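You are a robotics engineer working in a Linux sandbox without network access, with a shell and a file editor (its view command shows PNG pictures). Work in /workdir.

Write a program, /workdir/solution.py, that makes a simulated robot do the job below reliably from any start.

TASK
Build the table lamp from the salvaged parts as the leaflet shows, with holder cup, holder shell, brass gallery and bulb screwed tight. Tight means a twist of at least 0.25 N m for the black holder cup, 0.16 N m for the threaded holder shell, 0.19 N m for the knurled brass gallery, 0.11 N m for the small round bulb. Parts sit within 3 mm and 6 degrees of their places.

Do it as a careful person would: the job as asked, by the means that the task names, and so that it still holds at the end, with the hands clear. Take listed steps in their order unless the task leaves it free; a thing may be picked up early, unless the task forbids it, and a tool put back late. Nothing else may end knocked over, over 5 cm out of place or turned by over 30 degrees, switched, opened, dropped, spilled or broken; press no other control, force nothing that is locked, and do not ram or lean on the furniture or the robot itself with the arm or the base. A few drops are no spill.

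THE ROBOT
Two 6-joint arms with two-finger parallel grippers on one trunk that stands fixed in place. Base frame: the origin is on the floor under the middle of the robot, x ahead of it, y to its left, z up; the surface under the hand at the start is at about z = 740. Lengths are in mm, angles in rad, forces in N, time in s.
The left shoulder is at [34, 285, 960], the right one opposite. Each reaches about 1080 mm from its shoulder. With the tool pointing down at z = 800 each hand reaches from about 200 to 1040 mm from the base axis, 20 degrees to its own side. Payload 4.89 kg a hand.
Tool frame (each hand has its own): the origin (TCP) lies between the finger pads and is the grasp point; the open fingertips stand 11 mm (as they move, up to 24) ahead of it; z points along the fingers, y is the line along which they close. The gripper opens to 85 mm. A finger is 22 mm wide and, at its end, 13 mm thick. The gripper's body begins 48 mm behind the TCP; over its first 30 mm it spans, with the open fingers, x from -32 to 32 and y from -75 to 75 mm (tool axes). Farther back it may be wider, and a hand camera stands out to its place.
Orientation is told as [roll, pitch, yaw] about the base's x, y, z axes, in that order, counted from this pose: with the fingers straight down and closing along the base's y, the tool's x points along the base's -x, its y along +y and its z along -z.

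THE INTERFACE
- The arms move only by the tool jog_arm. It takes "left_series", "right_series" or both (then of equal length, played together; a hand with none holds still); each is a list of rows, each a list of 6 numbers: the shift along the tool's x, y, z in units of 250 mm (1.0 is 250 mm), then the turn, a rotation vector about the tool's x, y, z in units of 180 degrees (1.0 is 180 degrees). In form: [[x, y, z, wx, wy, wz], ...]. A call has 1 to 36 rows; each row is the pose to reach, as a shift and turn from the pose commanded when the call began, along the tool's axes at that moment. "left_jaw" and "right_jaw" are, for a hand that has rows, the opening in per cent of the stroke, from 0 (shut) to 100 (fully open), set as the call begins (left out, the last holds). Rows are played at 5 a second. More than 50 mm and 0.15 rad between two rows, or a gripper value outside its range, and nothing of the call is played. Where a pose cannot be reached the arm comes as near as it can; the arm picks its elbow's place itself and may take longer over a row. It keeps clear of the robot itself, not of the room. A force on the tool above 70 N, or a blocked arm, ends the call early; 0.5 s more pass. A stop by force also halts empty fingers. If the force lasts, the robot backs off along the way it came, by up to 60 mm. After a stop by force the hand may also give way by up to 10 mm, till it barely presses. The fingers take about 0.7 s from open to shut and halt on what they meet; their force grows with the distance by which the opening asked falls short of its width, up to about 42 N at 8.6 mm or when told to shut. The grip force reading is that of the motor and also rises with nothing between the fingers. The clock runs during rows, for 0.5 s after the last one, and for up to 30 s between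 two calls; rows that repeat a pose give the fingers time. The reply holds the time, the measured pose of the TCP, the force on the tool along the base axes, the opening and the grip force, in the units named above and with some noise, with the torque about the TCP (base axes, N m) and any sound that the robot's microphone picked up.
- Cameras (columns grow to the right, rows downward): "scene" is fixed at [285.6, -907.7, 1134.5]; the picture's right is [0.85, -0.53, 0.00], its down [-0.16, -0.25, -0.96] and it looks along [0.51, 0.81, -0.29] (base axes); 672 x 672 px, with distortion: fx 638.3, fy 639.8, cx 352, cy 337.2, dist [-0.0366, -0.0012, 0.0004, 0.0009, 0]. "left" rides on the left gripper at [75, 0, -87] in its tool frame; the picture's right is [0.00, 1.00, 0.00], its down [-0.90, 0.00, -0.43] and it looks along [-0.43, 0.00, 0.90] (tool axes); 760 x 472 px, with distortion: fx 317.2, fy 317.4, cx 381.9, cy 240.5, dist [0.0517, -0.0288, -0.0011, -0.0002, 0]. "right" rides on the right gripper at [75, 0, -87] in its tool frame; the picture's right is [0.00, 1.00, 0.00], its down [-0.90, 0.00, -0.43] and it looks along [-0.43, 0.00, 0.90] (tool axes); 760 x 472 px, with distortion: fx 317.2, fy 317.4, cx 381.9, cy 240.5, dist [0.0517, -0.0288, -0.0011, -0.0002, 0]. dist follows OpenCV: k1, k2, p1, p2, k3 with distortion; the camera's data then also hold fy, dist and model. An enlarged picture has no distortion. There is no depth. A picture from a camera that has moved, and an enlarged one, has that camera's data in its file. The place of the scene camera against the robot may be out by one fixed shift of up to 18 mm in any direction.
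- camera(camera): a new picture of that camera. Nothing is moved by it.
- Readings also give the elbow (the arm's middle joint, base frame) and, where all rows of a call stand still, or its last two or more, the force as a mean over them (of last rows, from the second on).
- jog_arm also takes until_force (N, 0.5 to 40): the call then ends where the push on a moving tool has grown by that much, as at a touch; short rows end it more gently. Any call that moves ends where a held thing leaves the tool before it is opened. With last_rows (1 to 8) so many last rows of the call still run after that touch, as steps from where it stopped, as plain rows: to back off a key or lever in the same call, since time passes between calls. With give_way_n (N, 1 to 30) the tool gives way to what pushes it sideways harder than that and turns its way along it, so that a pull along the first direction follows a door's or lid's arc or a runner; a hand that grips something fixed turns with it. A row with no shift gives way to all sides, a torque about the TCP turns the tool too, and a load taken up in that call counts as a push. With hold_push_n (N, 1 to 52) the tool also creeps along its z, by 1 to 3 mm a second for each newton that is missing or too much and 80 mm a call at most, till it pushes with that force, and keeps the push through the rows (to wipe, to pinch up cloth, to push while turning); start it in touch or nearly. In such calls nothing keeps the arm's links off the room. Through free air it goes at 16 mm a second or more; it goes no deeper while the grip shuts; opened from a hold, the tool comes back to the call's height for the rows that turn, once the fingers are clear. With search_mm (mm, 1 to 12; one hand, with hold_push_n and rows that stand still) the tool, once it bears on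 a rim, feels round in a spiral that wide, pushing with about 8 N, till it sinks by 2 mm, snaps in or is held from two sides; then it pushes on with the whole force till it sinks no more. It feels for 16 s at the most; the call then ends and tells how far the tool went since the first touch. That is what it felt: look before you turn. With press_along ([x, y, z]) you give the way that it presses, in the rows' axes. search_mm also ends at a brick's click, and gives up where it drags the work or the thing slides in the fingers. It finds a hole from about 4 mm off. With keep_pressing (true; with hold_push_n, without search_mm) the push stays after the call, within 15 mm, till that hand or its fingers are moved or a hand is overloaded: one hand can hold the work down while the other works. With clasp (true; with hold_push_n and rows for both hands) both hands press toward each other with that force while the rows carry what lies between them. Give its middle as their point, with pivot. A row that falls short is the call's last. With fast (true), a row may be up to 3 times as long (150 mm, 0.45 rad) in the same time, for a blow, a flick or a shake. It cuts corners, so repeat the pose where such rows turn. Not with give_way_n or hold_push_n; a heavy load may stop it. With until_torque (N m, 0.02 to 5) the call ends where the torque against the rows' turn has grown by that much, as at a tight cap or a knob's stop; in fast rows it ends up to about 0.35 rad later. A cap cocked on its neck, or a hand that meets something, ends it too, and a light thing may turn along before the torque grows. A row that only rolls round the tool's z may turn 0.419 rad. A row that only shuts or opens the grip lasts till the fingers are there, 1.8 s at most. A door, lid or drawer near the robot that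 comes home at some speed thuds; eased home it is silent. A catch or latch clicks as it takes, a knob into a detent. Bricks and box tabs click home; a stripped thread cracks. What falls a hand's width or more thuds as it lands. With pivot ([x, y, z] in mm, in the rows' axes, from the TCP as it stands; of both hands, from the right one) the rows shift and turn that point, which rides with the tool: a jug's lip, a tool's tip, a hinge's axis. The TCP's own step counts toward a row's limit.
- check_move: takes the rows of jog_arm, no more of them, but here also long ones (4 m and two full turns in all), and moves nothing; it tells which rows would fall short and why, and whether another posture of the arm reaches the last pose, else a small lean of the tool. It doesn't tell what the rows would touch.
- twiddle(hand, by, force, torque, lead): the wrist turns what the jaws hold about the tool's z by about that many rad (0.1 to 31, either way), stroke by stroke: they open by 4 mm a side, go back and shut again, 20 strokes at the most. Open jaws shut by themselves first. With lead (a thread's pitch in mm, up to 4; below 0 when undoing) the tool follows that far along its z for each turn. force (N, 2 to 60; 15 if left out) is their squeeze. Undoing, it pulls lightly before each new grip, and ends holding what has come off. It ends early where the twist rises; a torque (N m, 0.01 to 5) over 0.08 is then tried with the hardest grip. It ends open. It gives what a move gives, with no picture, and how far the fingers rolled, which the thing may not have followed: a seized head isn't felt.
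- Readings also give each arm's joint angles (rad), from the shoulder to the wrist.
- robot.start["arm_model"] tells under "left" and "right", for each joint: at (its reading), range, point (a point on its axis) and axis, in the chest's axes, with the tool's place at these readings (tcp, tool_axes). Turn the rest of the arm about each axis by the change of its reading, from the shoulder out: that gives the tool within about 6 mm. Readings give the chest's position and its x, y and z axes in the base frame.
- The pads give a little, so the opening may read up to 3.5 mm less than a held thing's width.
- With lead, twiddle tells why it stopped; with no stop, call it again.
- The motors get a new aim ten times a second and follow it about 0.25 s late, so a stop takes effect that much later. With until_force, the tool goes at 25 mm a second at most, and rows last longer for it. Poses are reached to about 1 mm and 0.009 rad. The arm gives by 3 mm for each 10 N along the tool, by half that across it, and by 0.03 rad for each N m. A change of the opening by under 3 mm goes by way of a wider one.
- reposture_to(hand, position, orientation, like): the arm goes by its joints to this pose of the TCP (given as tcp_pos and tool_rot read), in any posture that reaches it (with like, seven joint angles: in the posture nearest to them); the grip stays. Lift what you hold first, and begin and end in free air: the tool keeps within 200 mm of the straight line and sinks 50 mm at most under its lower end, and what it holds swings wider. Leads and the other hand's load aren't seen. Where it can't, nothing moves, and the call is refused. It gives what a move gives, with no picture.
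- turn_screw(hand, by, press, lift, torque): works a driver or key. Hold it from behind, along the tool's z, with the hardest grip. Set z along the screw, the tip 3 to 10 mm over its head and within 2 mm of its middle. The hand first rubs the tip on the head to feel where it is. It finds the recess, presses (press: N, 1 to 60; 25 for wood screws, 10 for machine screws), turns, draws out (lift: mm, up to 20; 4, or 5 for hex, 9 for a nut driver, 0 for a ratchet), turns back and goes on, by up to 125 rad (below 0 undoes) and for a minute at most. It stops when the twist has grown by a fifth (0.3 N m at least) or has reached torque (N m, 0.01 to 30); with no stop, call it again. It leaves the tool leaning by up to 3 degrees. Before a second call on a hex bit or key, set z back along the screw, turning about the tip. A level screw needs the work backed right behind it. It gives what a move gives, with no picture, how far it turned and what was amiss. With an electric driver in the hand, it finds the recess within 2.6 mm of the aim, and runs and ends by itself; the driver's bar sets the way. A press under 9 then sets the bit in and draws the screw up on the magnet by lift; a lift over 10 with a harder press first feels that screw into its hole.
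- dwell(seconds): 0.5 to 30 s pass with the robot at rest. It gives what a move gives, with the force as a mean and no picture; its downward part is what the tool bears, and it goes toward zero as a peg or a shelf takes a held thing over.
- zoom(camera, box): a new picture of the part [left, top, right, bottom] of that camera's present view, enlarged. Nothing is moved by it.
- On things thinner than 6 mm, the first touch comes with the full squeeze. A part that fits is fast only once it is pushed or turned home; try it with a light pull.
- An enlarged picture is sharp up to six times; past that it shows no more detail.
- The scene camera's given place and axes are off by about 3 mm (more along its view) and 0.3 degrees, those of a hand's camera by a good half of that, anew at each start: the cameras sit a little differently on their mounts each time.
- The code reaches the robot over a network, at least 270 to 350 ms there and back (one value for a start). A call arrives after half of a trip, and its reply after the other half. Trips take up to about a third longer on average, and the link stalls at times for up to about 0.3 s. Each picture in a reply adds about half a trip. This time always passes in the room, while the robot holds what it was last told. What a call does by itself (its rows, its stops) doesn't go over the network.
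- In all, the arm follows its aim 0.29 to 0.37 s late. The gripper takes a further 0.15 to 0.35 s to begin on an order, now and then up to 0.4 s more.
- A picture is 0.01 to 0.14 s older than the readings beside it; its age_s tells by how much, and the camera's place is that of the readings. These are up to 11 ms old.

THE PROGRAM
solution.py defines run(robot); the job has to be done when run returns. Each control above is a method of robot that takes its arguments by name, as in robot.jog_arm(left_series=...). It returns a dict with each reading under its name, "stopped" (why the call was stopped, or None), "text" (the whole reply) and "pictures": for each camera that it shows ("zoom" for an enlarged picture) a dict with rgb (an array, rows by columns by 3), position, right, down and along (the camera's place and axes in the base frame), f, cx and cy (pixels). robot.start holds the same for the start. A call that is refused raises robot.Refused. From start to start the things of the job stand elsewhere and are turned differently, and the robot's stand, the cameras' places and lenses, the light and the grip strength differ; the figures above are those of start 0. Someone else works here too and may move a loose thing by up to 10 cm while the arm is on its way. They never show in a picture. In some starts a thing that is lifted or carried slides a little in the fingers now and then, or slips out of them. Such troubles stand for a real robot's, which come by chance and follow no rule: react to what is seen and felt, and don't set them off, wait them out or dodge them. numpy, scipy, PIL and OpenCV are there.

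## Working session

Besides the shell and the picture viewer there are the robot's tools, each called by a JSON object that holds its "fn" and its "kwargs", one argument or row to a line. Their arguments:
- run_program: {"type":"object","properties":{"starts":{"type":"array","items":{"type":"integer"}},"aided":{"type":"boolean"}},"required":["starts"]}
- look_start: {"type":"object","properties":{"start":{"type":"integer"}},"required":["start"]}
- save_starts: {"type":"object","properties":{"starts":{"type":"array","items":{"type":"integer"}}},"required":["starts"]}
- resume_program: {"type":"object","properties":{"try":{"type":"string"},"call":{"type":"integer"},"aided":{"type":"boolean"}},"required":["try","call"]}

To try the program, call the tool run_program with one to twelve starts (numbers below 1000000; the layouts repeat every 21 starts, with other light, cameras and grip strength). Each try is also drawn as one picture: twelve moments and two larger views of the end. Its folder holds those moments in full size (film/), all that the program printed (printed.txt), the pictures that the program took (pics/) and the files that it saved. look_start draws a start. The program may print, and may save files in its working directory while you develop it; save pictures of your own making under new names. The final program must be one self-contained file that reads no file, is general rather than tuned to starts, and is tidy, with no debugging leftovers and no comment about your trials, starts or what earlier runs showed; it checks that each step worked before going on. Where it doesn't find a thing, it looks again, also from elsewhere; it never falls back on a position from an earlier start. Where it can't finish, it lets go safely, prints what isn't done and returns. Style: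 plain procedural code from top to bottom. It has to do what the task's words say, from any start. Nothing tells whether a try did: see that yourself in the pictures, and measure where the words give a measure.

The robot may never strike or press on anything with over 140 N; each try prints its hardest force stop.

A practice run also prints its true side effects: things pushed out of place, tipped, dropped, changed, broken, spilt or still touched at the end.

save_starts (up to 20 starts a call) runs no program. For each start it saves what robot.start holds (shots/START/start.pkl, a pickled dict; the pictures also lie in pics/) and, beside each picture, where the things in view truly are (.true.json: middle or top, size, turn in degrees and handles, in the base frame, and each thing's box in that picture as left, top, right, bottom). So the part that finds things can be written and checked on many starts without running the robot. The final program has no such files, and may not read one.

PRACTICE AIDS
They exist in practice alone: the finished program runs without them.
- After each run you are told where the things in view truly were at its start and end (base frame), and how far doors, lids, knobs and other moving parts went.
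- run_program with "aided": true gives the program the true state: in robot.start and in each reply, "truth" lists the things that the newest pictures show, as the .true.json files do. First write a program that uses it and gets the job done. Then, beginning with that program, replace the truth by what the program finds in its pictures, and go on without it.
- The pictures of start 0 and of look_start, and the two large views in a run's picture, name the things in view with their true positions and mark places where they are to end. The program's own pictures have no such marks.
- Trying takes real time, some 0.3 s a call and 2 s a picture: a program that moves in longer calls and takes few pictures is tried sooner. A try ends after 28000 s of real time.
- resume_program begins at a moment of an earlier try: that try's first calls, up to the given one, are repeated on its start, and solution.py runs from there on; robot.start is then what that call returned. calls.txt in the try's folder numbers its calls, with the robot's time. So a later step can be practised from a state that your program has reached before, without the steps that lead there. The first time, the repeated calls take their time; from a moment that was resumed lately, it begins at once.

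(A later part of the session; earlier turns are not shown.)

View /workdir/pics/ends032.png

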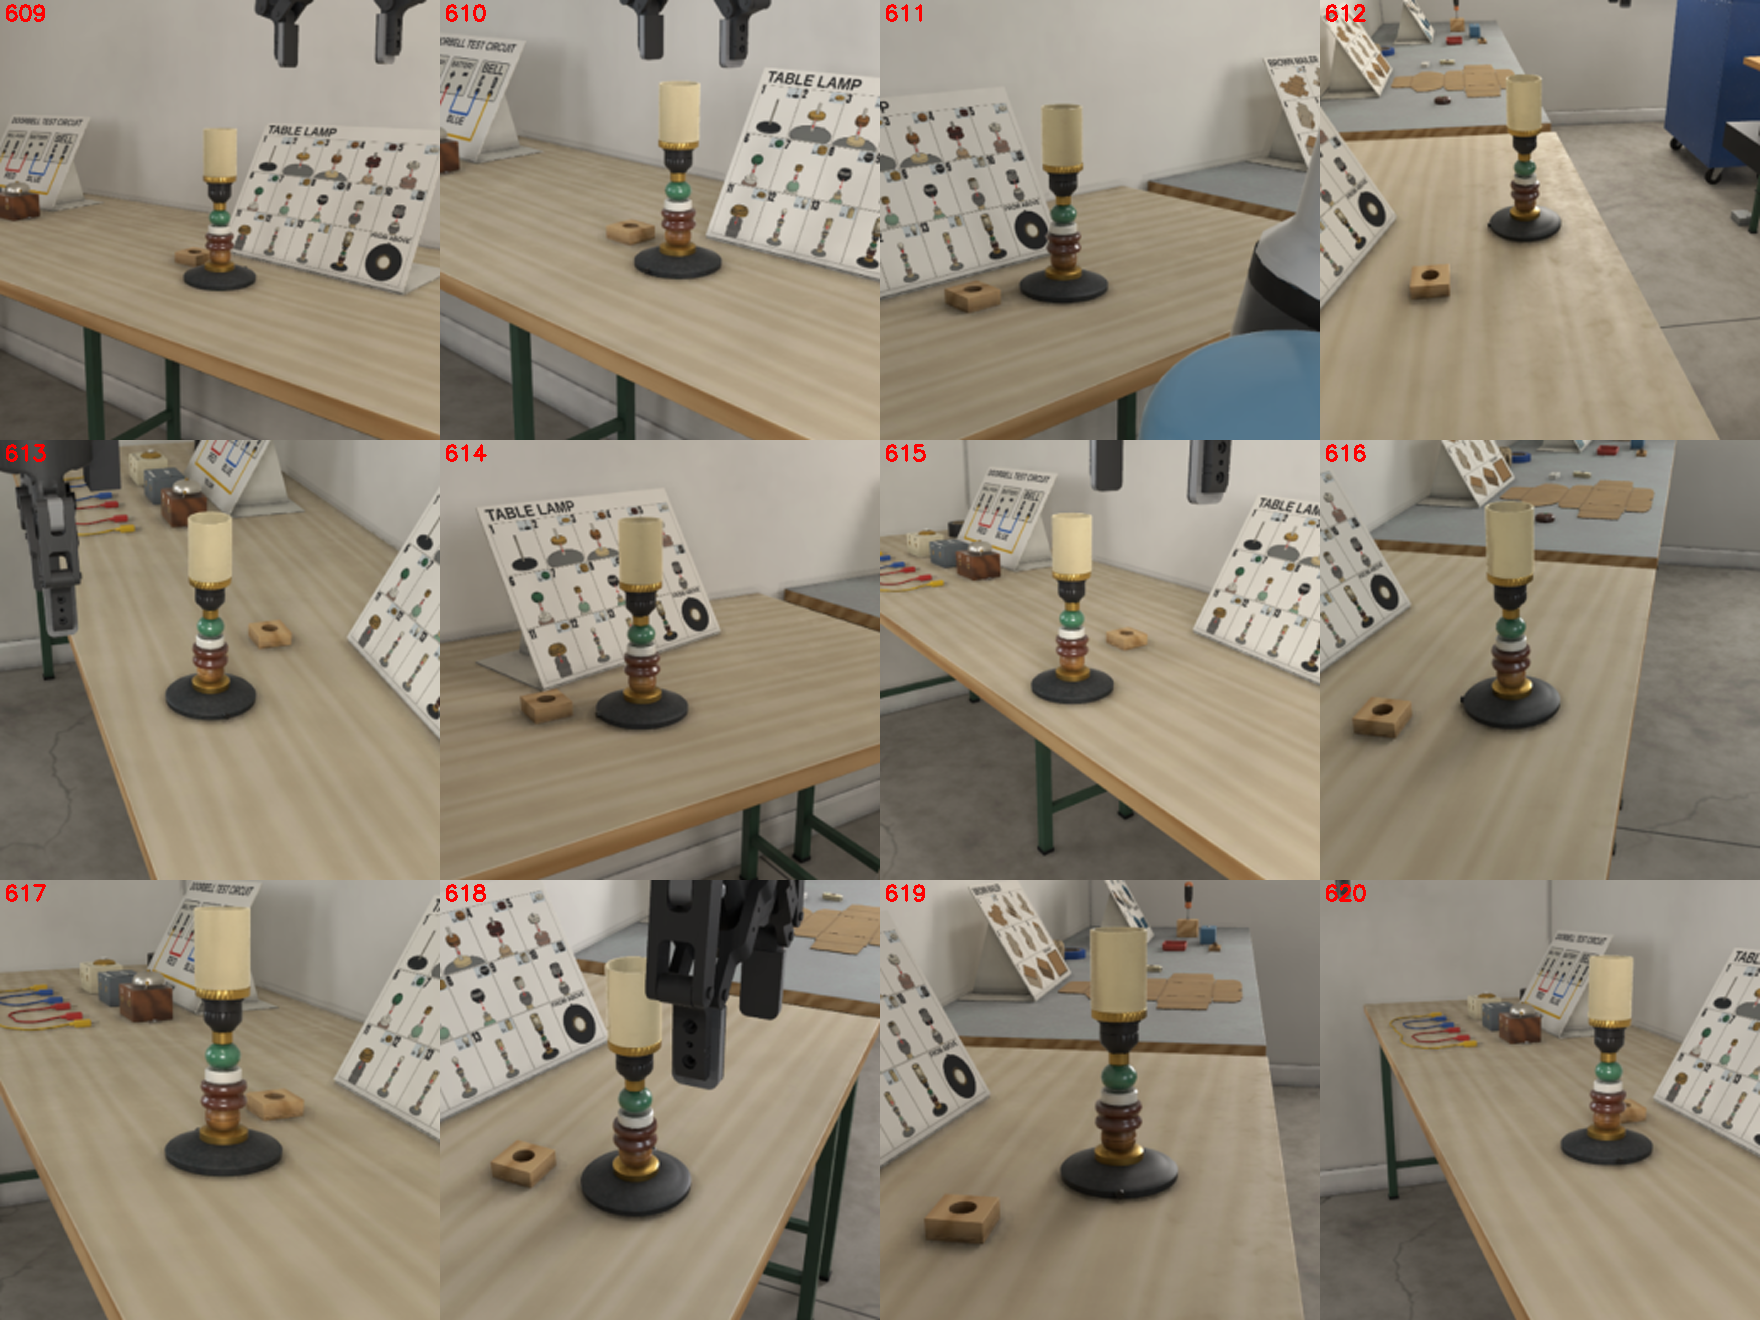

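{"fn": "run_program", "kwargs": {
  "starts": [621,622,623,624,625,626,627,628,629,63005,63007,63016],
  "aided": false
}}

```text
start 621: the program ran to its end; ended at 1111 s after 537 calls; force stops 0; side effects: none; picture: runs/033_start621/film.png
truly, at the start (base frame, mm): cast iron lamp base middle [750.0, -246.0, 816.0], turned -96.0 degrees; brass foot cup middle [974.0, 221.0, 746.0], turned -167.0 degrees; turned oak barrel middle [896.0, -503.0, 752.0], turned 45.0 degrees; brown reel insulator middle [710.0, 343.0, 754.0], turned 19.0 degrees; white porcelain disc middle [938.0, -370.0, 747.0], turned 46.0 degrees; green glazed ball middle [739.0, 99.0, 754.0], turned 119.0 degrees; brass neck sleeve middle [813.0, 132.0, 747.0], turned -81.0 degrees; porcelain holder insert middle [916.0, -196.0, 753.0], turned 17.0 degrees; cream glass shade middle [879.0, -30.0, 780.0], turned 16.0 degrees; black holder cup middle [698.0, -3.0, 754.0], turned -134.0 degrees; threaded holder shell middle [804.0, 226.0, 759.0], turned -17.0 degrees; knurled brass gallery middle [698.0, -392.0, 748.0], turned -171.0 degrees; small round bulb middle [725.0, -86.0, 776.0], turned 94.0 degrees; wooden bulb stand middle [930.0, 90.0, 751.0], turned -90.0 degrees
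truly, at the end (base frame, mm): cast iron lamp base middle [750.0, -245.0, 816.0], turned -96.0 degrees; brass foot cup middle [749.0, -245.0, 768.0], turned -75.0 degrees; turned oak barrel middle [748.0, -245.0, 786.0], turned 43.0 degrees; brown reel insulator middle [748.0, -246.0, 812.0], turned 98.0 degrees; white porcelain disc middle [749.0, -245.0, 833.0], turned 45.0 degrees; green glazed ball middle [748.0, -245.0, 854.0], turned 106.0 degrees; brass neck sleeve middle [748.0, -245.0, 875.0], turned -87.0 degrees; cream glass shade middle [747.0, -245.0, 969.0], turned 16.0 degrees; black holder cup middle [748.0, -245.0, 896.0], turned -175.0 degrees; threaded holder shell middle [748.0, -245.0, 923.0], turned -40.0 degrees; knurled brass gallery middle [748.0, -245.0, 927.0], turned -8.0 degrees; small round bulb middle [748.0, -245.0, 957.0], turned 89.0 degrees
The holder cup is screwed home; the twist reads 0.37 N m.
The shell is screwed home; the twist reads 0.24 N m.
The gallery is screwed home; the twist reads 0.32 N m.
The bulb is screwed home; the twist reads 0.17 N m.
The lamp is built.

start 622: the program ran to its end; ended at 1060 s after 541 calls; force stops 0; side effects: none; picture: runs/033_start622/film.png
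truly, at the start (base frame, mm): cast iron lamp base middle [692.0, -70.0, 816.0], turned -90.0 degrees; brass foot cup middle [578.0, -194.0, 746.0], turned 171.0 degrees; turned oak barrel middle [896.0, -204.0, 752.0], turned -107.0 degrees; brown reel insulator middle [824.0, -62.0, 754.0], turned 115.0 degrees; white porcelain disc middle [627.0, 107.0, 747.0], turned 51.0 degrees; green glazed ball middle [751.0, 147.0, 754.0], turned 127.0 degrees; brass neck sleeve middle [604.0, 47.0, 747.0], turned 61.0 degrees; porcelain holder insert middle [653.0, -174.0, 753.0], turned -84.0 degrees; cream glass shade middle [737.0, -229.0, 780.0], turned -24.0 degrees; black holder cup middle [619.0, -303.0, 754.0], turned 80.0 degrees; threaded holder shell middle [793.0, 319.0, 759.0], turned -110.0 degrees; knurled brass gallery middle [672.0, -435.0, 748.0], turned -13.0 degrees; small round bulb middle [823.0, 197.0, 776.0], turned 2.0 degrees; wooden bulb stand middle [830.0, 90.0, 751.0], turned -90.0 degrees
truly, at the end (base frame, mm): cast iron lamp base middle [692.0, -70.0, 816.0], turned -91.0 degrees; brass foot cup middle [691.0, -70.0, 768.0], turned 170.0 degrees; turned oak barrel middle [690.0, -69.0, 786.0], turned -108.0 degrees; brown reel insulator middle [689.0, -70.0, 812.0], turned 113.0 degrees; white porcelain disc middle [690.0, -69.0, 833.0], turned 50.0 degrees; green glazed ball middle [690.0, -69.0, 854.0], turned 126.0 degrees; brass neck sleeve middle [690.0, -70.0, 875.0], turned 60.0 degrees; cream glass shade middle [691.0, -70.0, 969.0], turned -24.0 degrees; black holder cup middle [690.0, -70.0, 896.0], turned 35.0 degrees; threaded holder shell middle [690.0, -70.0, 923.0], turned -121.0 degrees; knurled brass gallery middle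 [690.0, -70.0, 927.0], turned 158.0 degrees; small round bulb middle [690.0, -70.0, 957.0], turned 2.0 degrees
The holder cup is screwed home; the twist reads 0.38 N m.
The shell is screwed home; the twist reads 0.25 N m.
The gallery is screwed home; the twist reads 0.29 N m.
The bulb is screwed home; the twist reads 0.18 N m.
The lamp is built.

start 623: the program ran to its end; ended at 1110 s after 545 calls; force stops 0; side effects: none; picture: runs/033_start623/film.png
truly, at the start (base frame, mm): cast iron lamp base middle [757.0, -26.0, 816.0], turned -176.0 degrees; brass foot cup middle [703.0, 227.0, 746.0], turned 62.0 degrees; turned oak barrel middle [777.0, -193.0, 752.0], turned -90.0 degrees; brown reel insulator middle [607.0, 28.0, 754.0], turned -56.0 degrees; white porcelain disc middle [909.0, 2.0, 747.0], turned -98.0 degrees; green glazed ball middle [819.0, 312.0, 754.0], turned 16.0 degrees; brass neck sleeve middle [756.0, 82.0, 747.0], turned -63.0 degrees; porcelain holder insert middle [637.0, -396.0, 753.0], turned 131.0 degrees; cream glass shade middle [898.0, -134.0, 780.0], turned 42.0 degrees; black holder cup middle [642.0, -98.0, 754.0], turned -121.0 degrees; threaded holder shell middle [623.0, 174.0, 759.0], turned -95.0 degrees; knurled brass gallery middle [688.0, -246.0, 748.0], turned -48.0 degrees; small round bulb middle [739.0, 341.0, 776.0], turned -103.0 degrees; wooden bulb stand middle [880.0, 140.0, 751.0], turned -90.0 degrees
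truly, at the end (base frame, mm): cast iron lamp base middle [756.0, -25.0, 816.0], turned -176.0 degrees; brass foot cup middle [756.0, -23.0, 768.0], turned -28.0 degrees; turned oak barrel middle [757.0, -23.0, 786.0], turned -86.0 degrees; brown reel insulator middle [756.0, -23.0, 812.0], turned -67.0 degrees; white porcelain disc middle [756.0, -23.0, 833.0], turned -99.0 degrees; green glazed ball middle [755.0, -23.0, 854.0], turned 15.0 degrees; brass neck sleeve middle [755.0, -23.0, 875.0], turned -63.0 degrees; cream glass shade middle [756.0, -23.0, 969.0], turned 42.0 degrees; black holder cup middle [756.0, -23.0, 896.0], turned -154.0 degrees; threaded holder shell middle [756.0, -23.0, 923.0], turned -112.0 degrees; knurled brass gallery middle [756.0, -23.0, 927.0], turned 126.0 degrees; small round bulb middle [756.0, -23.0, 957.0], turned -103.0 degrees
The holder cup is screwed home; the twist reads 0.33 N m.
The shell is screwed home; the twist reads 0.25 N m.
The gallery is screwed home; the twist reads 0.33 N m.
The bulb is screwed home; the twist reads 0.21 N m.
The lamp is built.

start 624: the program ran to its end; ended at 1171 s after 536 calls; force stops 0; side effects: none; picture: runs/033_start624/film.png
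truly, at the start (base frame, mm): cast iron lamp base middle [721.0, -15.0, 816.0], turned 93.0 degrees; brass foot cup middle [771.0, 133.0, 746.0], turned 11.0 degrees; turned oak barrel middle [939.0, -145.0, 752.0], turned -13.0 degrees; brown reel insulator middle [694.0, 357.0, 754.0], turned 162.0 degrees; white porcelain disc middle [909.0, -55.0, 747.0], turned 108.0 degrees; green glazed ball middle [852.0, 81.0, 754.0], turned -32.0 degrees; brass neck sleeve middle [872.0, 211.0, 747.0], turned -170.0 degrees; porcelain holder insert middle [721.0, -266.0, 753.0], turned -48.0 degrees; cream glass shade middle [919.0, -265.0, 780.0], turned 100.0 degrees; black holder cup middle [835.0, -38.0, 754.0], turned -55.0 degrees; threaded holder shell middle [734.0, 220.0, 759.0], turned -40.0 degrees; knurled brass gallery middle [808.0, -341.0, 748.0], turned 134.0 degrees; small round bulb middle [858.0, 153.0, 776.0], turned 78.0 degrees
truly, at the end (base frame, mm): cast iron lamp base middle [720.0, -15.0, 816.0], turned 90.0 degrees; brass foot cup middle [723.0, -16.0, 768.0], turned 9.0 degrees; turned oak barrel middle [723.0, -15.0, 786.0], turned -9.0 degrees; brown reel insulator middle [722.0, -15.0, 812.0], turned -138.0 degrees; white porcelain disc middle [722.0, -16.0, 833.0], turned 106.0 degrees; green glazed ball middle [722.0, -15.0, 854.0], turned -31.0 degrees; brass neck sleeve middle [722.0, -15.0, 875.0], turned -172.0 degrees; cream glass shade middle [723.0, -15.0, 969.0], turned 102.0 degrees; black holder cup middle [722.0, -15.0, 896.0], turned -105.0 degrees; threaded holder shell middle [722.0, -15.0, 923.0], turned -61.0 degrees; knurled brass gallery middle [722.0, -15.0, 927.0], turned -67.0 degrees; small round bulb middle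 [722.0, -15.0, 957.0], turned 70.0 degrees
The holder cup is screwed home; the twist reads 0.30 N m.
The shell is screwed home; the twist reads 0.29 N m.
The gallery is screwed home; the twist reads 0.29 N m.
The bulb is screwed home; the twist reads 0.18 N m.
The lamp is built.

start 625: the program ran to its end; ended at 771 s after 354 calls; force stops 0; side effects: none; picture: runs/033_start625/film.png
truly, at the start (base frame, mm): cast iron lamp base middle [881.0, -97.0, 816.0], turned 33.0 degrees; brass foot cup middle [871.0, 288.0, 746.0], turned -91.0 degrees; turned oak barrel middle [795.0, -427.0, 752.0], turned -175.0 degrees; brown reel insulator middle [746.0, 68.0, 754.0], turned -58.0 degrees; white porcelain disc middle [791.0, -310.0, 747.0], turned -8.0 degrees; green glazed ball middle [808.0, 181.0, 754.0], turned 63.0 degrees; brass neck sleeve middle [931.0, 223.0, 747.0], turned 155.0 degrees; porcelain holder insert middle [1091.0, -368.0, 753.0], turned 161.0 degrees; cream glass shade middle [854.0, -537.0, 780.0], turned 43.0 degrees; black holder cup middle [738.0, -65.0, 754.0], turned -86.0 degrees; threaded holder shell middle [733.0, 253.0, 759.0], turned -66.0 degrees; knurled brass gallery middle [970.0, -256.0, 748.0], turned -90.0 degrees; small round bulb middle [982.0, 134.0, 776.0], turned 139.0 degrees
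truly, at the end (base frame, mm): cast iron lamp base middle [831.0, -100.0, 816.0], turned 39.0 degrees; brass foot cup middle [832.0, -102.0, 768.0], turned -91.0 degrees; turned oak barrel middle [833.0, -102.0, 786.0], turned -145.0 degrees; brown reel insulator middle [833.0, -102.0, 812.0], turned -58.0 degrees; white porcelain disc middle [832.0, -102.0, 833.0], turned -7.0 degrees; green glazed ball middle [833.0, -102.0, 854.0], turned 64.0 degrees; brass neck sleeve middle [833.0, -102.0, 875.0], turned 157.0 degrees; porcelain holder insert middle [1091.0, -368.0, 753.0], turned 161.0 degrees; cream glass shade middle [854.0, -537.0, 780.0], turned 43.0 degrees; black holder cup middle [738.0, -65.0, 754.0], turned -86.0 degrees; threaded holder shell middle [733.0, 253.0, 759.0], turned -66.0 degrees; knurled brass gallery middle [970.0, -256.0, 748.0], turned -90.0 degrees; small round bulb middle [982.0, 134.0, 776.0], turned 139.0 degrees
Stopped: can't find the sleeve
Not done: sleeve, holder cup, insert, shell, gallery, bulb, shade

start 626: the program ran to its end; ended at 1164 s after 538 calls; force stops 0; side effects: none; picture: runs/033_start626/film.png
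truly, at the start (base frame, mm): cast iron lamp base middle [766.0, -179.0, 816.0], turned -43.0 degrees; brass foot cup middle [711.0, 278.0, 746.0], turned -14.0 degrees; turned oak barrel middle [664.0, -388.0, 752.0], turned -62.0 degrees; brown reel insulator middle [776.0, 4.0, 754.0], turned 47.0 degrees; white porcelain disc middle [1037.0, -355.0, 747.0], turned 168.0 degrees; green glazed ball middle [678.0, 97.0, 754.0], turned 35.0 degrees; brass neck sleeve middle [804.0, 154.0, 747.0], turned -58.0 degrees; porcelain holder insert middle [727.0, -311.0, 753.0], turned -80.0 degrees; cream glass shade middle [869.0, -342.0, 780.0], turned 0.0 degrees; black holder cup middle [924.0, -218.0, 754.0], turned 128.0 degrees; threaded holder shell middle [864.0, 338.0, 759.0], turned 122.0 degrees; knurled brass gallery middle [740.0, -433.0, 748.0], turned -173.0 degrees; small round bulb middle [937.0, 68.0, 776.0], turned -144.0 degrees; wooden bulb stand middle [895.0, 51.0, 751.0], turned -65.0 degrees
truly, at the end (base frame, mm): cast iron lamp base middle [766.0, -178.0, 816.0], turned -43.0 degrees; brass foot cup middle [765.0, -180.0, 768.0], turned -14.0 degrees; turned oak barrel middle [765.0, -180.0, 786.0], turned -60.0 degrees; brown reel insulator middle [765.0, -180.0, 812.0], turned 46.0 degrees; white porcelain disc middle [764.0, -180.0, 833.0], turned 165.0 degrees; green glazed ball middle [765.0, -180.0, 854.0], turned 35.0 degrees; brass neck sleeve middle [765.0, -179.0, 875.0], turned -19.0 degrees; cream glass shade middle [765.0, -180.0, 969.0], turned -1.0 degrees; black holder cup middle [765.0, -180.0, 896.0], turned 93.0 degrees; threaded holder shell middle [765.0, -180.0, 923.0], turned 131.0 degrees; knurled brass gallery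 middle [765.0, -180.0, 927.0], turned -8.0 degrees; small round bulb middle [765.0, -180.0, 957.0], turned -156.0 degrees
The holder cup is screwed home; the twist reads 0.32 N m.
The shell is screwed home; the twist reads 0.27 N m.
The gallery is screwed home; the twist reads 0.31 N m.
The bulb is screwed home; the twist reads 0.20 N m.
The lamp is built.

start 627: the program ran to its end; ended at 1185 s after 584 calls; force stops 0; side effects: none; picture: runs/033_start627/film.png
truly, at the start (base frame, mm): cast iron lamp base middle [795.0, -144.0, 816.0], turned -128.0 degrees; brass foot cup middle [741.0, 39.0, 746.0], turned -141.0 degrees; turned oak barrel middle [839.0, -299.0, 752.0], turned -154.0 degrees; brown reel insulator middle [834.0, 162.0, 754.0], turned -19.0 degrees; white porcelain disc middle [782.0, -445.0, 747.0], turned -44.0 degrees; green glazed ball middle [888.0, 4.0, 754.0], turned 168.0 degrees; brass neck sleeve middle [838.0, 10.0, 747.0], turned 175.0 degrees; porcelain holder insert middle [741.0, -510.0, 753.0], turned -96.0 degrees; cream glass shade middle [966.0, -426.0, 780.0], turned 80.0 degrees; black holder cup middle [716.0, -303.0, 754.0], turned -109.0 degrees; threaded holder shell middle [780.0, 278.0, 759.0], turned 84.0 degrees; knurled brass gallery middle [868.0, -417.0, 748.0], turned -126.0 degrees; small round bulb middle [1029.0, -107.0, 776.0], turned -80.0 degrees
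truly, at the end (base frame, mm): cast iron lamp base middle [796.0, -143.0, 816.0], turned -129.0 degrees; brass foot cup middle [795.0, -142.0, 768.0], turned -141.0 degrees; turned oak barrel middle [794.0, -142.0, 786.0], turned -156.0 degrees; brown reel insulator middle [795.0, -143.0, 812.0], turned 1.0 degrees; white porcelain disc middle [794.0, -143.0, 833.0], turned -44.0 degrees; green glazed ball middle [795.0, -142.0, 854.0], turned 169.0 degrees; brass neck sleeve middle [794.0, -142.0, 875.0], turned 174.0 degrees; cream glass shade middle [795.0, -142.0, 969.0], turned 80.0 degrees; black holder cup middle [794.0, -142.0, 896.0], turned -156.0 degrees; threaded holder shell middle [794.0, -142.0, 923.0], turned 137.0 degrees; knurled brass gallery middle [794.0, -142.0, 927.0], turned 42.0 degrees; small round bulb middle [794.0, -142.0, 957.0], turned -82.0 degrees
The holder cup is screwed home; the twist reads 0.32 N m.
The shell is screwed home; the twist reads 0.26 N m.
The gallery is screwed home; the twist reads 0.26 N m.
The bulb is screwed home; the twist reads 0.19 N m.
The lamp is built.

start 628: the program ran to its end; ended at 1224 s after 551 calls; force stops 0; side effects: none; picture: runs/033_start628/film.png
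truly, at the start (base frame, mm): cast iron lamp base middle [696.0, -45.0, 816.0], turned 3.0 degrees; brass foot cup middle [674.0, -245.0, 746.0], turned -108.0 degrees; turned oak barrel middle [947.0, -57.0, 752.0], turned 127.0 degrees; brown reel insulator middle [870.0, -68.0, 754.0], turned -73.0 degrees; white porcelain disc middle [749.0, -462.0, 747.0], turned 10.0 degrees; green glazed ball middle [805.0, 71.0, 754.0], turned 157.0 degrees; brass neck sleeve middle [991.0, 140.0, 747.0], turned -83.0 degrees; porcelain holder insert middle [737.0, -173.0, 753.0], turned -50.0 degrees; cream glass shade middle [885.0, -174.0, 780.0], turned 80.0 degrees; black holder cup middle [864.0, -265.0, 754.0], turned -91.0 degrees; threaded holder shell middle [862.0, 228.0, 759.0], turned 102.0 degrees; knurled brass gallery middle [780.0, -335.0, 748.0], turned 109.0 degrees; small round bulb middle [701.0, 71.0, 776.0], turned 155.0 degrees
truly, at the end (base frame, mm): cast iron lamp base middle [698.0, -43.0, 816.0], turned -2.0 degrees; brass foot cup middle [699.0, -44.0, 768.0], turned -114.0 degrees; turned oak barrel middle [699.0, -44.0, 786.0], turned 132.0 degrees; brown reel insulator middle [699.0, -45.0, 812.0], turned -78.0 degrees; white porcelain disc middle [699.0, -45.0, 833.0], turned 5.0 degrees; green glazed ball middle [698.0, -45.0, 854.0], turned 152.0 degrees; brass neck sleeve middle [698.0, -45.0, 875.0], turned -88.0 degrees; cream glass shade middle [885.0, -174.0, 780.0], turned 80.0 degrees; black holder cup middle [698.0, -45.0, 896.0], turned -137.0 degrees; threaded holder shell middle [698.0, -45.0, 923.0], turned 88.0 degrees; knurled brass gallery middle [698.0, -45.0, 927.0], turned -82.0 degrees; small round bulb middle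 [766.0, 22.0, 759.0], turned -170.0 degrees
The holder cup is screwed home; the twist reads 0.34 N m.
The shell is screwed home; the twist reads 0.25 N m.
The gallery is screwed home; the twist reads 0.29 N m.
Stopped: can't get at the fallen bulb
Not done: bulb, shade

start 629: the program ran to its end; ended at 1081 s after 532 calls; force stops 0; side effects: none; picture: runs/033_start629/film.png
truly, at the start (base frame, mm): cast iron lamp base middle [702.0, -142.0, 816.0], turned -176.0 degrees; brass foot cup middle [589.0, 44.0, 746.0], turned -138.0 degrees; turned oak barrel middle [751.0, -331.0, 752.0], turned -145.0 degrees; brown reel insulator middle [747.0, 153.0, 754.0], turned -53.0 degrees; white porcelain disc middle [671.0, 50.0, 747.0], turned -25.0 degrees; green glazed ball middle [867.0, -50.0, 754.0], turned -148.0 degrees; brass neck sleeve middle [573.0, 230.0, 747.0], turned -52.0 degrees; porcelain holder insert middle [845.0, -260.0, 753.0], turned -19.0 degrees; cream glass shade middle [872.0, -132.0, 780.0], turned 104.0 degrees; black holder cup middle [589.0, -199.0, 754.0], turned -78.0 degrees; threaded holder shell middle [801.0, 246.0, 759.0], turned -67.0 degrees; knurled brass gallery middle [866.0, -335.0, 748.0], turned 78.0 degrees; small round bulb middle [778.0, -26.0, 776.0], turned 88.0 degrees; wooden bulb stand middle [830.0, 90.0, 751.0], turned -90.0 degrees
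truly, at the end (base frame, mm): cast iron lamp base middle [702.0, -141.0, 816.0], turned -176.0 degrees; brass foot cup middle [702.0, -139.0, 768.0], turned -139.0 degrees; turned oak barrel middle [702.0, -139.0, 786.0], turned -146.0 degrees; brown reel insulator middle [702.0, -140.0, 812.0], turned -53.0 degrees; white porcelain disc middle [702.0, -139.0, 833.0], turned -20.0 degrees; green glazed ball middle [702.0, -139.0, 854.0], turned -148.0 degrees; brass neck sleeve middle [701.0, -140.0, 875.0], turned -53.0 degrees; cream glass shade middle [701.0, -139.0, 969.0], turned 104.0 degrees; black holder cup middle [702.0, -139.0, 896.0], turned -100.0 degrees; threaded holder shell middle [702.0, -139.0, 923.0], turned -67.0 degrees; knurled brass gallery middle [702.0, -139.0, 927.0], turned -105.0 degrees; small round bulb middle [702.0, -139.0, 957.0], turned 81.0 degrees
The holder cup is screwed home; the twist reads 0.34 N m.
The shell is screwed home; the twist reads 0.30 N m.
The gallery is screwed home; the twist reads 0.26 N m.
The bulb is screwed home; the twist reads 0.20 N m.
The lamp is built.

start 63005: the program ran to its end; ended at 1155 s after 559 calls; force stops 0; side effects: none; picture: runs/033_start63005/film.png
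truly, at the start (base frame, mm): cast iron lamp base middle [854.0, 57.0, 816.0], turned -10.0 degrees; brass foot cup middle [851.0, 322.0, 746.0], turned 125.0 degrees; turned oak barrel middle [841.0, -173.0, 752.0], turned -110.0 degrees; brown reel insulator middle [634.0, 414.0, 754.0], turned -46.0 degrees; white porcelain disc middle [667.0, -149.0, 747.0], turned 23.0 degrees; green glazed ball middle [738.0, 71.0, 754.0], turned 90.0 degrees; brass neck sleeve middle [692.0, 324.0, 747.0], turned 124.0 degrees; porcelain holder insert middle [597.0, -18.0, 753.0], turned 64.0 degrees; cream glass shade middle [709.0, -308.0, 780.0], turned -50.0 degrees; black holder cup middle [916.0, -78.0, 754.0], turned -162.0 degrees; threaded holder shell middle [675.0, 146.0, 759.0], turned -170.0 degrees; knurled brass gallery middle [818.0, -93.0, 748.0], turned 13.0 degrees; small round bulb middle [693.0, 253.0, 776.0], turned 27.0 degrees
truly, at the end (base frame, mm): cast iron lamp base middle [821.0, 71.0, 816.0], turned -5.0 degrees; brass foot cup middle [820.0, 69.0, 768.0], turned 125.0 degrees; turned oak barrel middle [821.0, 69.0, 786.0], turned -114.0 degrees; brown reel insulator middle [821.0, 69.0, 812.0], turned -36.0 degrees; white porcelain disc middle [820.0, 70.0, 833.0], turned 22.0 degrees; green glazed ball middle [820.0, 69.0, 854.0], turned 28.0 degrees; brass neck sleeve middle [820.0, 69.0, 875.0], turned 123.0 degrees; cream glass shade middle [821.0, 68.0, 969.0], turned -50.0 degrees; black holder cup middle [821.0, 70.0, 896.0], turned 163.0 degrees; threaded holder shell middle [821.0, 70.0, 923.0], turned -180.0 degrees; knurled brass gallery middle [821.0, 70.0, 927.0], turned 175.0 degrees; small round bulb middle [821.0,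 70.0, 957.0], turned 22.0 degrees
The holder cup is screwed home; the twist reads 0.33 N m.
The shell is screwed home; the twist reads 0.25 N m.
The gallery is screwed home; the twist reads 0.23 N m.
The bulb is screwed home; the twist reads 0.23 N m.
The lamp is built.

start 63007: the program ran to its end; ended at 1203 s after 559 calls; force stops 0; side effects: none; picture: runs/033_start63007/film.png
truly, at the start (base frame, mm): cast iron lamp base middle [856.0, 96.0, 816.0], turned -77.0 degrees; brass foot cup middle [749.0, 244.0, 746.0], turned -141.0 degrees; turned oak barrel middle [704.0, -227.0, 752.0], turned -141.0 degrees; brown reel insulator middle [892.0, 435.0, 754.0], turned -87.0 degrees; white porcelain disc middle [1024.0, 24.0, 747.0], turned -51.0 degrees; green glazed ball middle [1025.0, -69.0, 754.0], turned -136.0 degrees; brass neck sleeve middle [729.0, -43.0, 747.0], turned 51.0 degrees; porcelain holder insert middle [861.0, -229.0, 753.0], turned 80.0 degrees; cream glass shade middle [928.0, -85.0, 780.0], turned -22.0 degrees; black holder cup middle [793.0, -308.0, 754.0], turned -20.0 degrees; threaded holder shell middle [735.0, 363.0, 759.0], turned 22.0 degrees; knurled brass gallery middle [790.0, -177.0, 748.0], turned -4.0 degrees; small round bulb middle [927.0, 258.0, 776.0], turned -118.0 degrees
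truly, at the end (base frame, mm): cast iron lamp base middle [833.0, 103.0, 816.0], turned -78.0 degrees; brass foot cup middle [831.0, 103.0, 768.0], turned -142.0 degrees; turned oak barrel middle [832.0, 103.0, 786.0], turned -137.0 degrees; brown reel insulator middle [832.0, 103.0, 812.0], turned -98.0 degrees; white porcelain disc middle [831.0, 102.0, 833.0], turned -51.0 degrees; green glazed ball middle [832.0, 103.0, 854.0], turned -133.0 degrees; brass neck sleeve middle [832.0, 103.0, 875.0], turned 51.0 degrees; porcelain holder insert middle [832.0, 103.0, 905.0], turned 42.0 degrees; cream glass shade middle [900.0, -79.0, 780.0], turned -22.0 degrees; black holder cup middle [831.0, 103.0, 896.0], turned -113.0 degrees; threaded holder shell middle [831.0, 103.0, 923.0], turned 22.0 degrees; knurled brass gallery middle [831.0, 102.0, 936.0], turned 5.0 degrees; small round bulb middle [927.0, 258.0, 776.0], turned -118.0 degrees
The holder cup is screwed home; the twist reads 0.34 N m.
The shell is screwed home; the twist reads 0.28 N m.
Stopped: can't find the gallery
Not done: gallery, bulb, shade

start 63016: the program ran to its end; ended at 1081 s after 538 calls; force stops 0; side effects: none; picture: runs/033_start63016/film.png
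truly, at the start (base frame, mm): cast iron lamp base middle [881.0, -97.0, 816.0], turned 33.0 degrees; brass foot cup middle [871.0, 288.0, 746.0], turned -91.0 degrees; turned oak barrel middle [795.0, -427.0, 752.0], turned -175.0 degrees; brown reel insulator middle [746.0, 68.0, 754.0], turned -58.0 degrees; white porcelain disc middle [791.0, -310.0, 747.0], turned -8.0 degrees; green glazed ball middle [808.0, 181.0, 754.0], turned 63.0 degrees; brass neck sleeve middle [931.0, 223.0, 747.0], turned 155.0 degrees; porcelain holder insert middle [1091.0, -368.0, 753.0], turned 161.0 degrees; cream glass shade middle [854.0, -537.0, 780.0], turned 43.0 degrees; black holder cup middle [738.0, -65.0, 754.0], turned -86.0 degrees; threaded holder shell middle [733.0, 253.0, 759.0], turned -66.0 degrees; knurled brass gallery middle [970.0, -256.0, 748.0], turned -90.0 degrees; small round bulb middle [982.0, 134.0, 776.0], turned 139.0 degrees
truly, at the end (base frame, mm): cast iron lamp base middle [830.0, -102.0, 816.0], turned 33.0 degrees; brass foot cup middle [831.0, -104.0, 768.0], turned -90.0 degrees; turned oak barrel middle [832.0, -104.0, 786.0], turned -145.0 degrees; brown reel insulator middle [832.0, -104.0, 812.0], turned -59.0 degrees; white porcelain disc middle [832.0, -103.0, 833.0], turned -8.0 degrees; green glazed ball middle [831.0, -103.0, 854.0], turned 64.0 degrees; brass neck sleeve middle [831.0, -103.0, 875.0], turned 155.0 degrees; cream glass shade middle [832.0, -103.0, 969.0], turned 44.0 degrees; black holder cup middle [831.0, -104.0, 896.0], turned -120.0 degrees; threaded holder shell middle [831.0, -104.0, 923.0], turned -72.0 degrees; knurled brass gallery middle [831.0, -104.0, 927.0], turned 78.0 degrees; small round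 bulb middle [831.0, -104.0, 957.0], turned 136.0 degrees
The holder cup is screwed home; the twist reads 0.30 N m.
The shell is screwed home; the twist reads 0.29 N m.
The gallery is screwed home; the twist reads 0.22 N m.
The bulb is screwed home; the twist reads 0.21 N m.
The lamp is built.
```

```bash
cd /workdir && for s in 625 628 63007; do ls runs/033_start$s | head; ls runs/033_start$s/pics | wc -l; done; sed -n 1,3p runs/033_start625/calls.txt | cut -c1-300; grep -n "" runs/033_start625/calls.txt | sed -n 235,300p | cut -c1-200; cat dev/instr.py
```

```text
calls.txt
film
film.png
pics
printed.txt
solution.py
160
calls.txt
film
film.png
pics
printed.txt
solution.py
204
calls.txt
film
film.png
pics
printed.txt
solution.py
226
1 2.7 s jog_arm
2 3.9 s jog_arm
3 8.9 s jog_arm
235:235 497.0 s jog_arm
236:236 497.3 s zoom
237:237 497.8 s zoom
238:238 502.1 s jog_arm
239:239 503.2 s jog_arm
240:240 503.6 s zoom
241:241 504.1 s zoom
242:242 507.7 s jog_arm
243:243 508.9 s jog_arm
244:244 509.2 s camera
245:245 512.6 s jog_arm
246:246 513.7 s jog_arm
247:247 514.0 s camera
248:248 517.4 s jog_arm
249:249 518.6 s jog_arm
250:250 518.9 s camera
251:251 524.1 s jog_arm
252:252 525.3 s jog_arm
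253:253 525.6 s camera
254:254 528.6 s jog_arm
255:255 529.7 s jog_arm
256:256 530.1 s camera
257:257 535.2 s jog_arm
258:258 536.4 s jog_arm
259:259 541.4 s jog_arm
260:260 542.6 s jog_arm
261:261 543.8 s jog_arm
262:262 544.1 s camera
263:263 547.5 s jog_arm
264:264 548.6 s jog_arm
265:265 549.0 s camera
266:266 552.6 s jog_arm
267:267 553.8 s jog_arm
268:268 554.2 s camera
269:269 559.4 s jog_arm
270:270 560.5 s jog_arm
271:271 560.9 s camera
272:272 563.9 s jog_arm
273:273 565.0 s jog_arm
274:274 565.4 s camera
275:275 577.0 s jog_arm
276:276 578.2 s jog_arm
277:277 583.2 s jog_arm
278:278 584.4 s jog_arm
279:279 585.5 s jog_arm
280:280 585.8 s camera
281:281 589.2 s jog_arm
282:282 590.4 s jog_arm
283:283 590.7 s camera
284:284 594.1 s jog_arm
285:285 595.3 s jog_arm
286:286 595.6 s camera
287:287 600.8 s jog_arm
288:288 602.0 s jog_arm
289:289 602.3 s camera
290:290 605.3 s jog_arm
291:291 606.5 s jog_arm
292:292 606.8 s camera
293:293 612.0 s jog_arm
294:294 613.1 s jog_arm
295:295 618.2 s jog_arm
296:296 619.5 s jog_arm
297:297 620.7 s jog_arm
298:298 621.0 s camera
299:299 624.4 s jog_arm
300:300 625.5 s jog_arm


# ======== development instrumentation ========
import pickle as _pk, time as _time, traceback as _tb
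np.set_printoptions(precision=1, suppress=True, linewidth=250)
_NAMES={'cast iron lamp base':'base','brass foot cup':'foot cup','turned oak barrel':'barrel','brown reel insulator':'reel','white porcelain disc':'disc','green glazed ball':'ball','brass neck sleeve':'sleeve','black holder cup':'holder cup','porcelain holder insert':'insert','threaded holder shell':'shell','knurled brass gallery':'gallery','small round bulb':'bulb','cream glass shade':'shade'}
_T={}; _LOG=open('log.txt','w'); _depth=[0]; _n=[0]; _pics=[]; _ctx=[]
def _log(*a): print('%6.1f'%reading.get('time_s',0),' '*_depth[0],*a,file=_LOG,flush=True)
def _tspot(t):
    c=np.array(t['centre'][:2]+[t['foot_top_z'][0]],float)
    if 'base' in t['name']: a=np.radians(t['yaw']+90); c[:2]-=2*np.array([np.cos(a),np.sin(a)])
    return c
def _truth(r):
    for t in r.get('truth',[]):
        n=_NAMES.get(t['name'],t['name']); new=dict(t,spot=_tspot(t)); old=_T.get(n); _T[n]=new
        if old is not None and (np.linalg.norm(old['spot']-new['spot'])>1.5 or abs(old['tilt']-new['tilt'])>1 or (n=='base' and abs(old['yaw']-new['yaw'])>2)):
            rel=''
            for h in HANDS:
                if np.linalg.norm(tool_of(h)[0]-new['centre'])<70 and gap_of(h)<80: rel=' inhand %s'%((np.array(new['centre'])-tool_of(h)[0])@tool_of(h)[1])
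            _log('      T',n,new['spot'],'tilt',new['tilt'],'yaw',new['yaw'],rel)
class _R:
    def __init__(s,r): s.r=r; s.start=r.start; s.Refused=r.Refused
    def __getattr__(s,k):
        f=getattr(s.r,k)
        def call(**a):
            r=f(**a); _n[0]+=1
            if k in('camera','zoom'):
                h=a['camera']; p=r['pictures']['zoom' if k=='zoom' else h]; _log('    #%d'%_n[0],k,h,'pic',len(_pics)); _truth(r)
                if h in HANDS: _pics.append(dict({x:y for x,y in p.items() if x!='rgb'},png=cv2.imencode('.jpg',p['rgb'],[1,97,cv2.IMWRITE_JPEG_SAMPLING_FACTOR,0x111111])[1].tobytes(),hand=h,pose=tool_of(h),gap=gap_of(h),T={n:(t['spot'],t['tilt']) for n,t in _T.items()},ctx=list(_ctx),spots=dict(spots),built=list(built),load=dict(load),time=reading['time_s']))
            elif 'time_s' in r:
                reading.update((x,y) for x,y in r.items() if x!='pictures')
                h=a.get('hand') or ('left' if 'left_series' in a else 'right')
                o=' '.join('%s=%s'%(x[:11],round(y,2)) for x,y in a.items() if isinstance(y,(int,float)))
                snd=' '.join(str(y) for x,y in r.items() if 'sound' in x or 'hear' in x or 'since' in x)
                _log('    #%d'%_n[0],h[0],len(a.get(h+'_series',[])),o,pose_of(h),'F',np.array(r[h+'_force']),'Tz',r[h+'_torque'][2],'gap',gap_of(h),(r['stopped'] or '')[-60:],snd); _truth(r)
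            return r
        return call
def _short(x):
    if isinstance(x,dict): return '{..}' if 'rgb' in x else '{'+', '.join('%s %s'%(k,_short(v)) for k,v in x.items())+'}'
    if isinstance(x,(list,tuple)): return '('+', '.join(_short(v) for v in x)+')'
    return '%.2f'%x if isinstance(x,float) else str(x)
def _wrap(name):
    f=globals()[name]
    def g(*a,**k):
        if name=='fit_posture' and _ctx[-1][0]=='find_parts':
            return f(*a,**k)
        _log('>',name,_short(a)[:150],_short(k)[:60] if k else '',_short(load) if name in('put_on','lower_onto_lamp') else ''); _depth[0]+=1; _ctx.append((name,)+tuple(x for x in a if isinstance(x,str)))
        try: r=f(*a,**k)
        except Exception as e:
            if not hasattr(e,'logged'): e.logged=1; _log('EXC',repr(e),'' if isinstance(e,RuntimeError) else _tb.format_exc())
            raise
        finally: _depth[0]-=1; _ctx.pop()
        if r is not None: _log('<',name,_short(r)[:500])
        return r
    globals()[name]=g
for _f in 'survey pick_up put_on measure_load lower_onto_lamp screw_tight still_there fetch let_go find_parts set_down shift slide_lamp plan_slide plan_shift make_way seen_on_lamp make_safe stand_up fit_posture plan_righting close_on'.split():
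    if _f in globals(): _wrap(_f)
_fit=fit_outline
def fit_outline(name,views,spot,*a,**k):
    r=_fit(name,views,spot,*a,**k)
    if not (_ctx and _ctx[-1][0] in('find_parts','fit_posture')): _log('    fit',name,r[0],'moved',r[0]-spot,'share %.2f'%r[1],'ERR %s'%(r[0]-_T[name]['spot']) if name in _T else '')
    return r
_run=run
def run(r):
    t=_time.time()
    try:
        note(r.start); _truth(r.start); _run(_R(r))
    except BaseException as e:
        _log(_tb.format_exc()); print('EXC',repr(e)[:200])
    _pk.dump(dict(pics=_pics,mount=mount_error,tint=table_tint,clutter=clutter),open('dbg.pkl','wb'))
    import resource; print('MB',resource.getrusage(0).ru_maxrss//1024,'built',len(built),'sim %.0f real %.0f'%(reading['time_s'],_time.time()-t))
```

```bash
cd /workdir && ls runs/033_start625/pics | grep png | tr '\n' ' '; echo; ls dev; cat mont.py
```

```text
000_left.png 000_right.png 000_scene.png 007_left.png 011_left.png 015_left.png 019_left.png 023_left.png 031_right.png 035_right.png 039_right.png 043_right.png 047_right.png 051_right.png 053_zoom.png 074_left.png 076_zoom.png 087_zoom.png 088_zoom.png 105_zoom.png 109_right.png 111_zoom.png 122_zoom.png 123_zoom.png 140_zoom.png 144_right.png 146_zoom.png 156_zoom.png 157_zoom.png 172_zoom.png 176_right.png 178_zoom.png 188_zoom.png 189_zoom.png 201_zoom.png 204_right.png 206_zoom.png 217_zoom.png 218_zoom.png 232_zoom.png 238_left.png 240_zoom.png 250_zoom.png 251_zoom.png 268_zoom.png 269_zoom.png 274_zoom.png 275_zoom.png 279_zoom.png 280_zoom.png 283_left.png 286_left.png 289_left.png 293_left.png 296_left.png 302_right.png 305_right.png 309_right.png 312_right.png 315_right.png 322_left.png 325_left.png 328_left.png 331_left.png 334_left.png 341_right.png 344_right.png 347_right.png 350_right.png 353_right.png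 360_left.png 363_left.png 366_left.png 369_left.png 372_left.png 379_right.png 382_right.png 385_right.png 388_right.png 391_right.png 
ana1.py
ana2.py
ana3.py
ana4.py
ana5.py
colstat.py
e1.py
e10.py
e11.py
e12.py
e13.py
e14.py
e15.py
e2.py
e3.py
e4.py
e5.py
e6.py
e7.py
e8.py
e9.py
ends.py
instr.py
lib0.py
meas.py
prof.py
prof2.py
sub.py
t1.py
t10.py
t11.py
t12.py
t13.py
t14.py
t15.py
t2.py
t3.py
t4.py
t5.py
t6.py
t6b.py
t7.py
t8.py
t9.py
tv.py
v1.py
v10.py
v11.py
v12.py
v13.py
v14.py
v15.py
v16.py
v17.py
v2.py
v3.py
v4.py
v5.py
v6.py
v7.py
v8.py
v9.py
import sys
from PIL import Image
def mont(files,out,cols=2,scale=1.0):
    ims=[Image.open(f).convert('RGB') if isinstance(f,str) else Image.fromarray(f) for f in files]
    if scale!=1: ims=[i.resize((int(i.width*scale),int(i.height*scale)),Image.LANCZOS) for i in ims]
    w=max(i.width for i in ims);h=max(i.height for i in ims)
    rows=(len(ims)+cols-1)//cols
    M=Image.new('RGB',(w*cols,h*rows))
    for k,i in enumerate(ims): M.paste(i,((k%cols)*w,(k//cols)*h))
    M.save(out)
if __name__=='__main__':
    mont(sys.argv[4:],sys.argv[1],int(sys.argv[2]),float(sys.argv[3]))
```

```bash
cd /workdir && P=runs/033_start625/pics; python3 mont.py pics/f625.png 3 0.7 $P/250_zoom.png $P/251_zoom.png $P/268_zoom.png $P/269_zoom.png $P/274_zoom.png $P/275_zoom.png $P/279_zoom.png $P/280_zoom.png $P/232_zoom.png; ls runs/033_start628/pics | grep png | tail -42 | tr '\n' ' '; echo; ls runs/033_start63007/pics | grep png | tail -62 | tr '\n' ' '
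```

```text
375_zoom.png 386_zoom.png 387_zoom.png 400_zoom.png 406_zoom.png 417_zoom.png 424_zoom.png 431_zoom.png 438_zoom.png 451_right.png 453_zoom.png 462_zoom.png 463_zoom.png 476_zoom.png 479_zoom.png 489_zoom.png 496_zoom.png 506_zoom.png 515_right.png 516_right.png 519_zoom.png 524_zoom.png 530_zoom.png 533_zoom.png 534_zoom.png 537_zoom.png 538_zoom.png 544_zoom.png 545_zoom.png 551_left.png 554_left.png 557_left.png 560_left.png 563_left.png 569_right.png 573_right.png 576_right.png 579_right.png 582_right.png 588_zoom.png 593_zoom.png 597_zoom.png 
313_zoom.png 317_zoom.png 328_zoom.png 334_zoom.png 340_zoom.png 347_zoom.png 354_zoom.png 366_right.png 368_zoom.png 376_zoom.png 377_zoom.png 390_zoom.png 393_left.png 395_zoom.png 403_zoom.png 404_zoom.png 417_zoom.png 421_zoom.png 429_zoom.png 435_zoom.png 441_zoom.png 450_zoom.png 458_left.png 460_zoom.png 468_zoom.png 469_zoom.png 485_zoom.png 486_zoom.png 489_zoom.png 490_zoom.png 493_zoom.png 494_zoom.png 497_left.png 500_left.png 503_left.png 507_left.png 510_left.png 516_right.png 519_right.png 522_right.png 525_right.png 528_right.png 535_left.png 538_left.png 541_left.png 544_left.png 547_left.png 553_right.png 556_right.png 559_right.png 563_right.png 566_right.png 572_left.png 575_left.png 578_left.png 581_left.png 584_left.png 591_right.png 594_right.png 597_right.png 600_right.png 603_right.png 
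```

View /workdir/pics/f625.png

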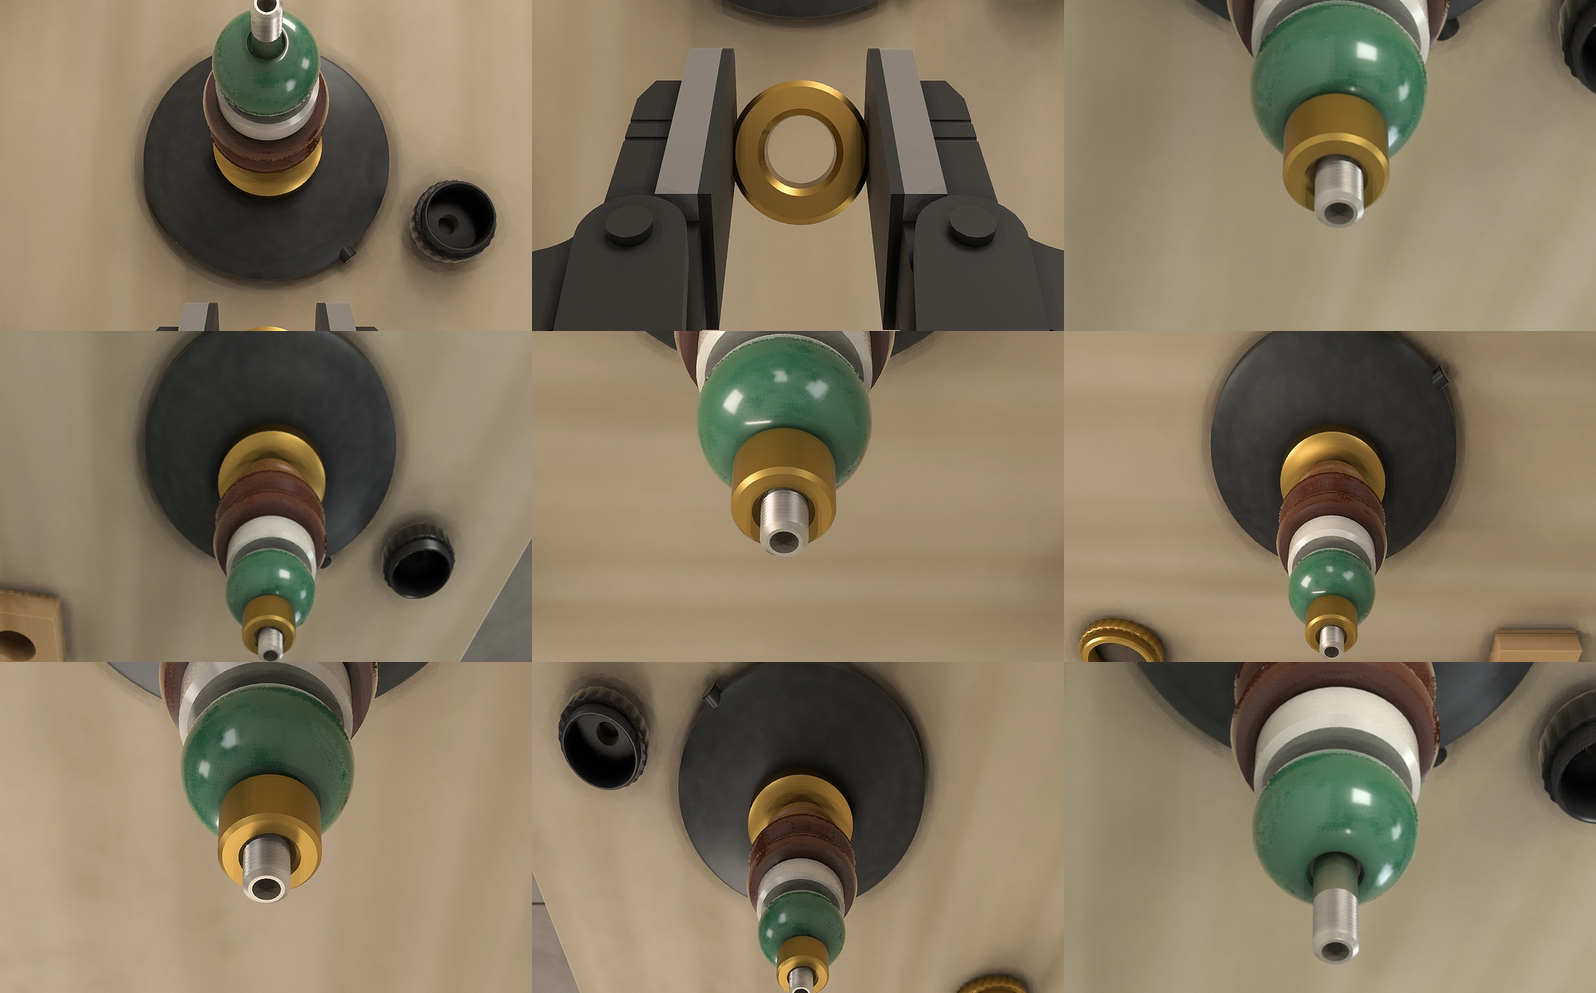

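```bash
cd /workdir && P=runs/033_start628/pics; python3 mont.py pics/f628.png 3 0.7 $P/515_right.png $P/516_right.png $P/519_zoom.png $P/524_zoom.png $P/530_zoom.png $P/533_zoom.png $P/534_zoom.png $P/537_zoom.png $P/538_zoom.png $P/588_zoom.png $P/593_zoom.png $P/597_zoom.png; P=runs/033_start63007/pics; python3 mont.py pics/f63007.png 3 0.7 $P/460_zoom.png $P/468_zoom.png $P/469_zoom.png $P/485_zoom.png $P/486_zoom.png $P/489_zoom.png $P/490_zoom.png $P/493_zoom.png $P/494_zoom.png
```

```text
(no output)
```

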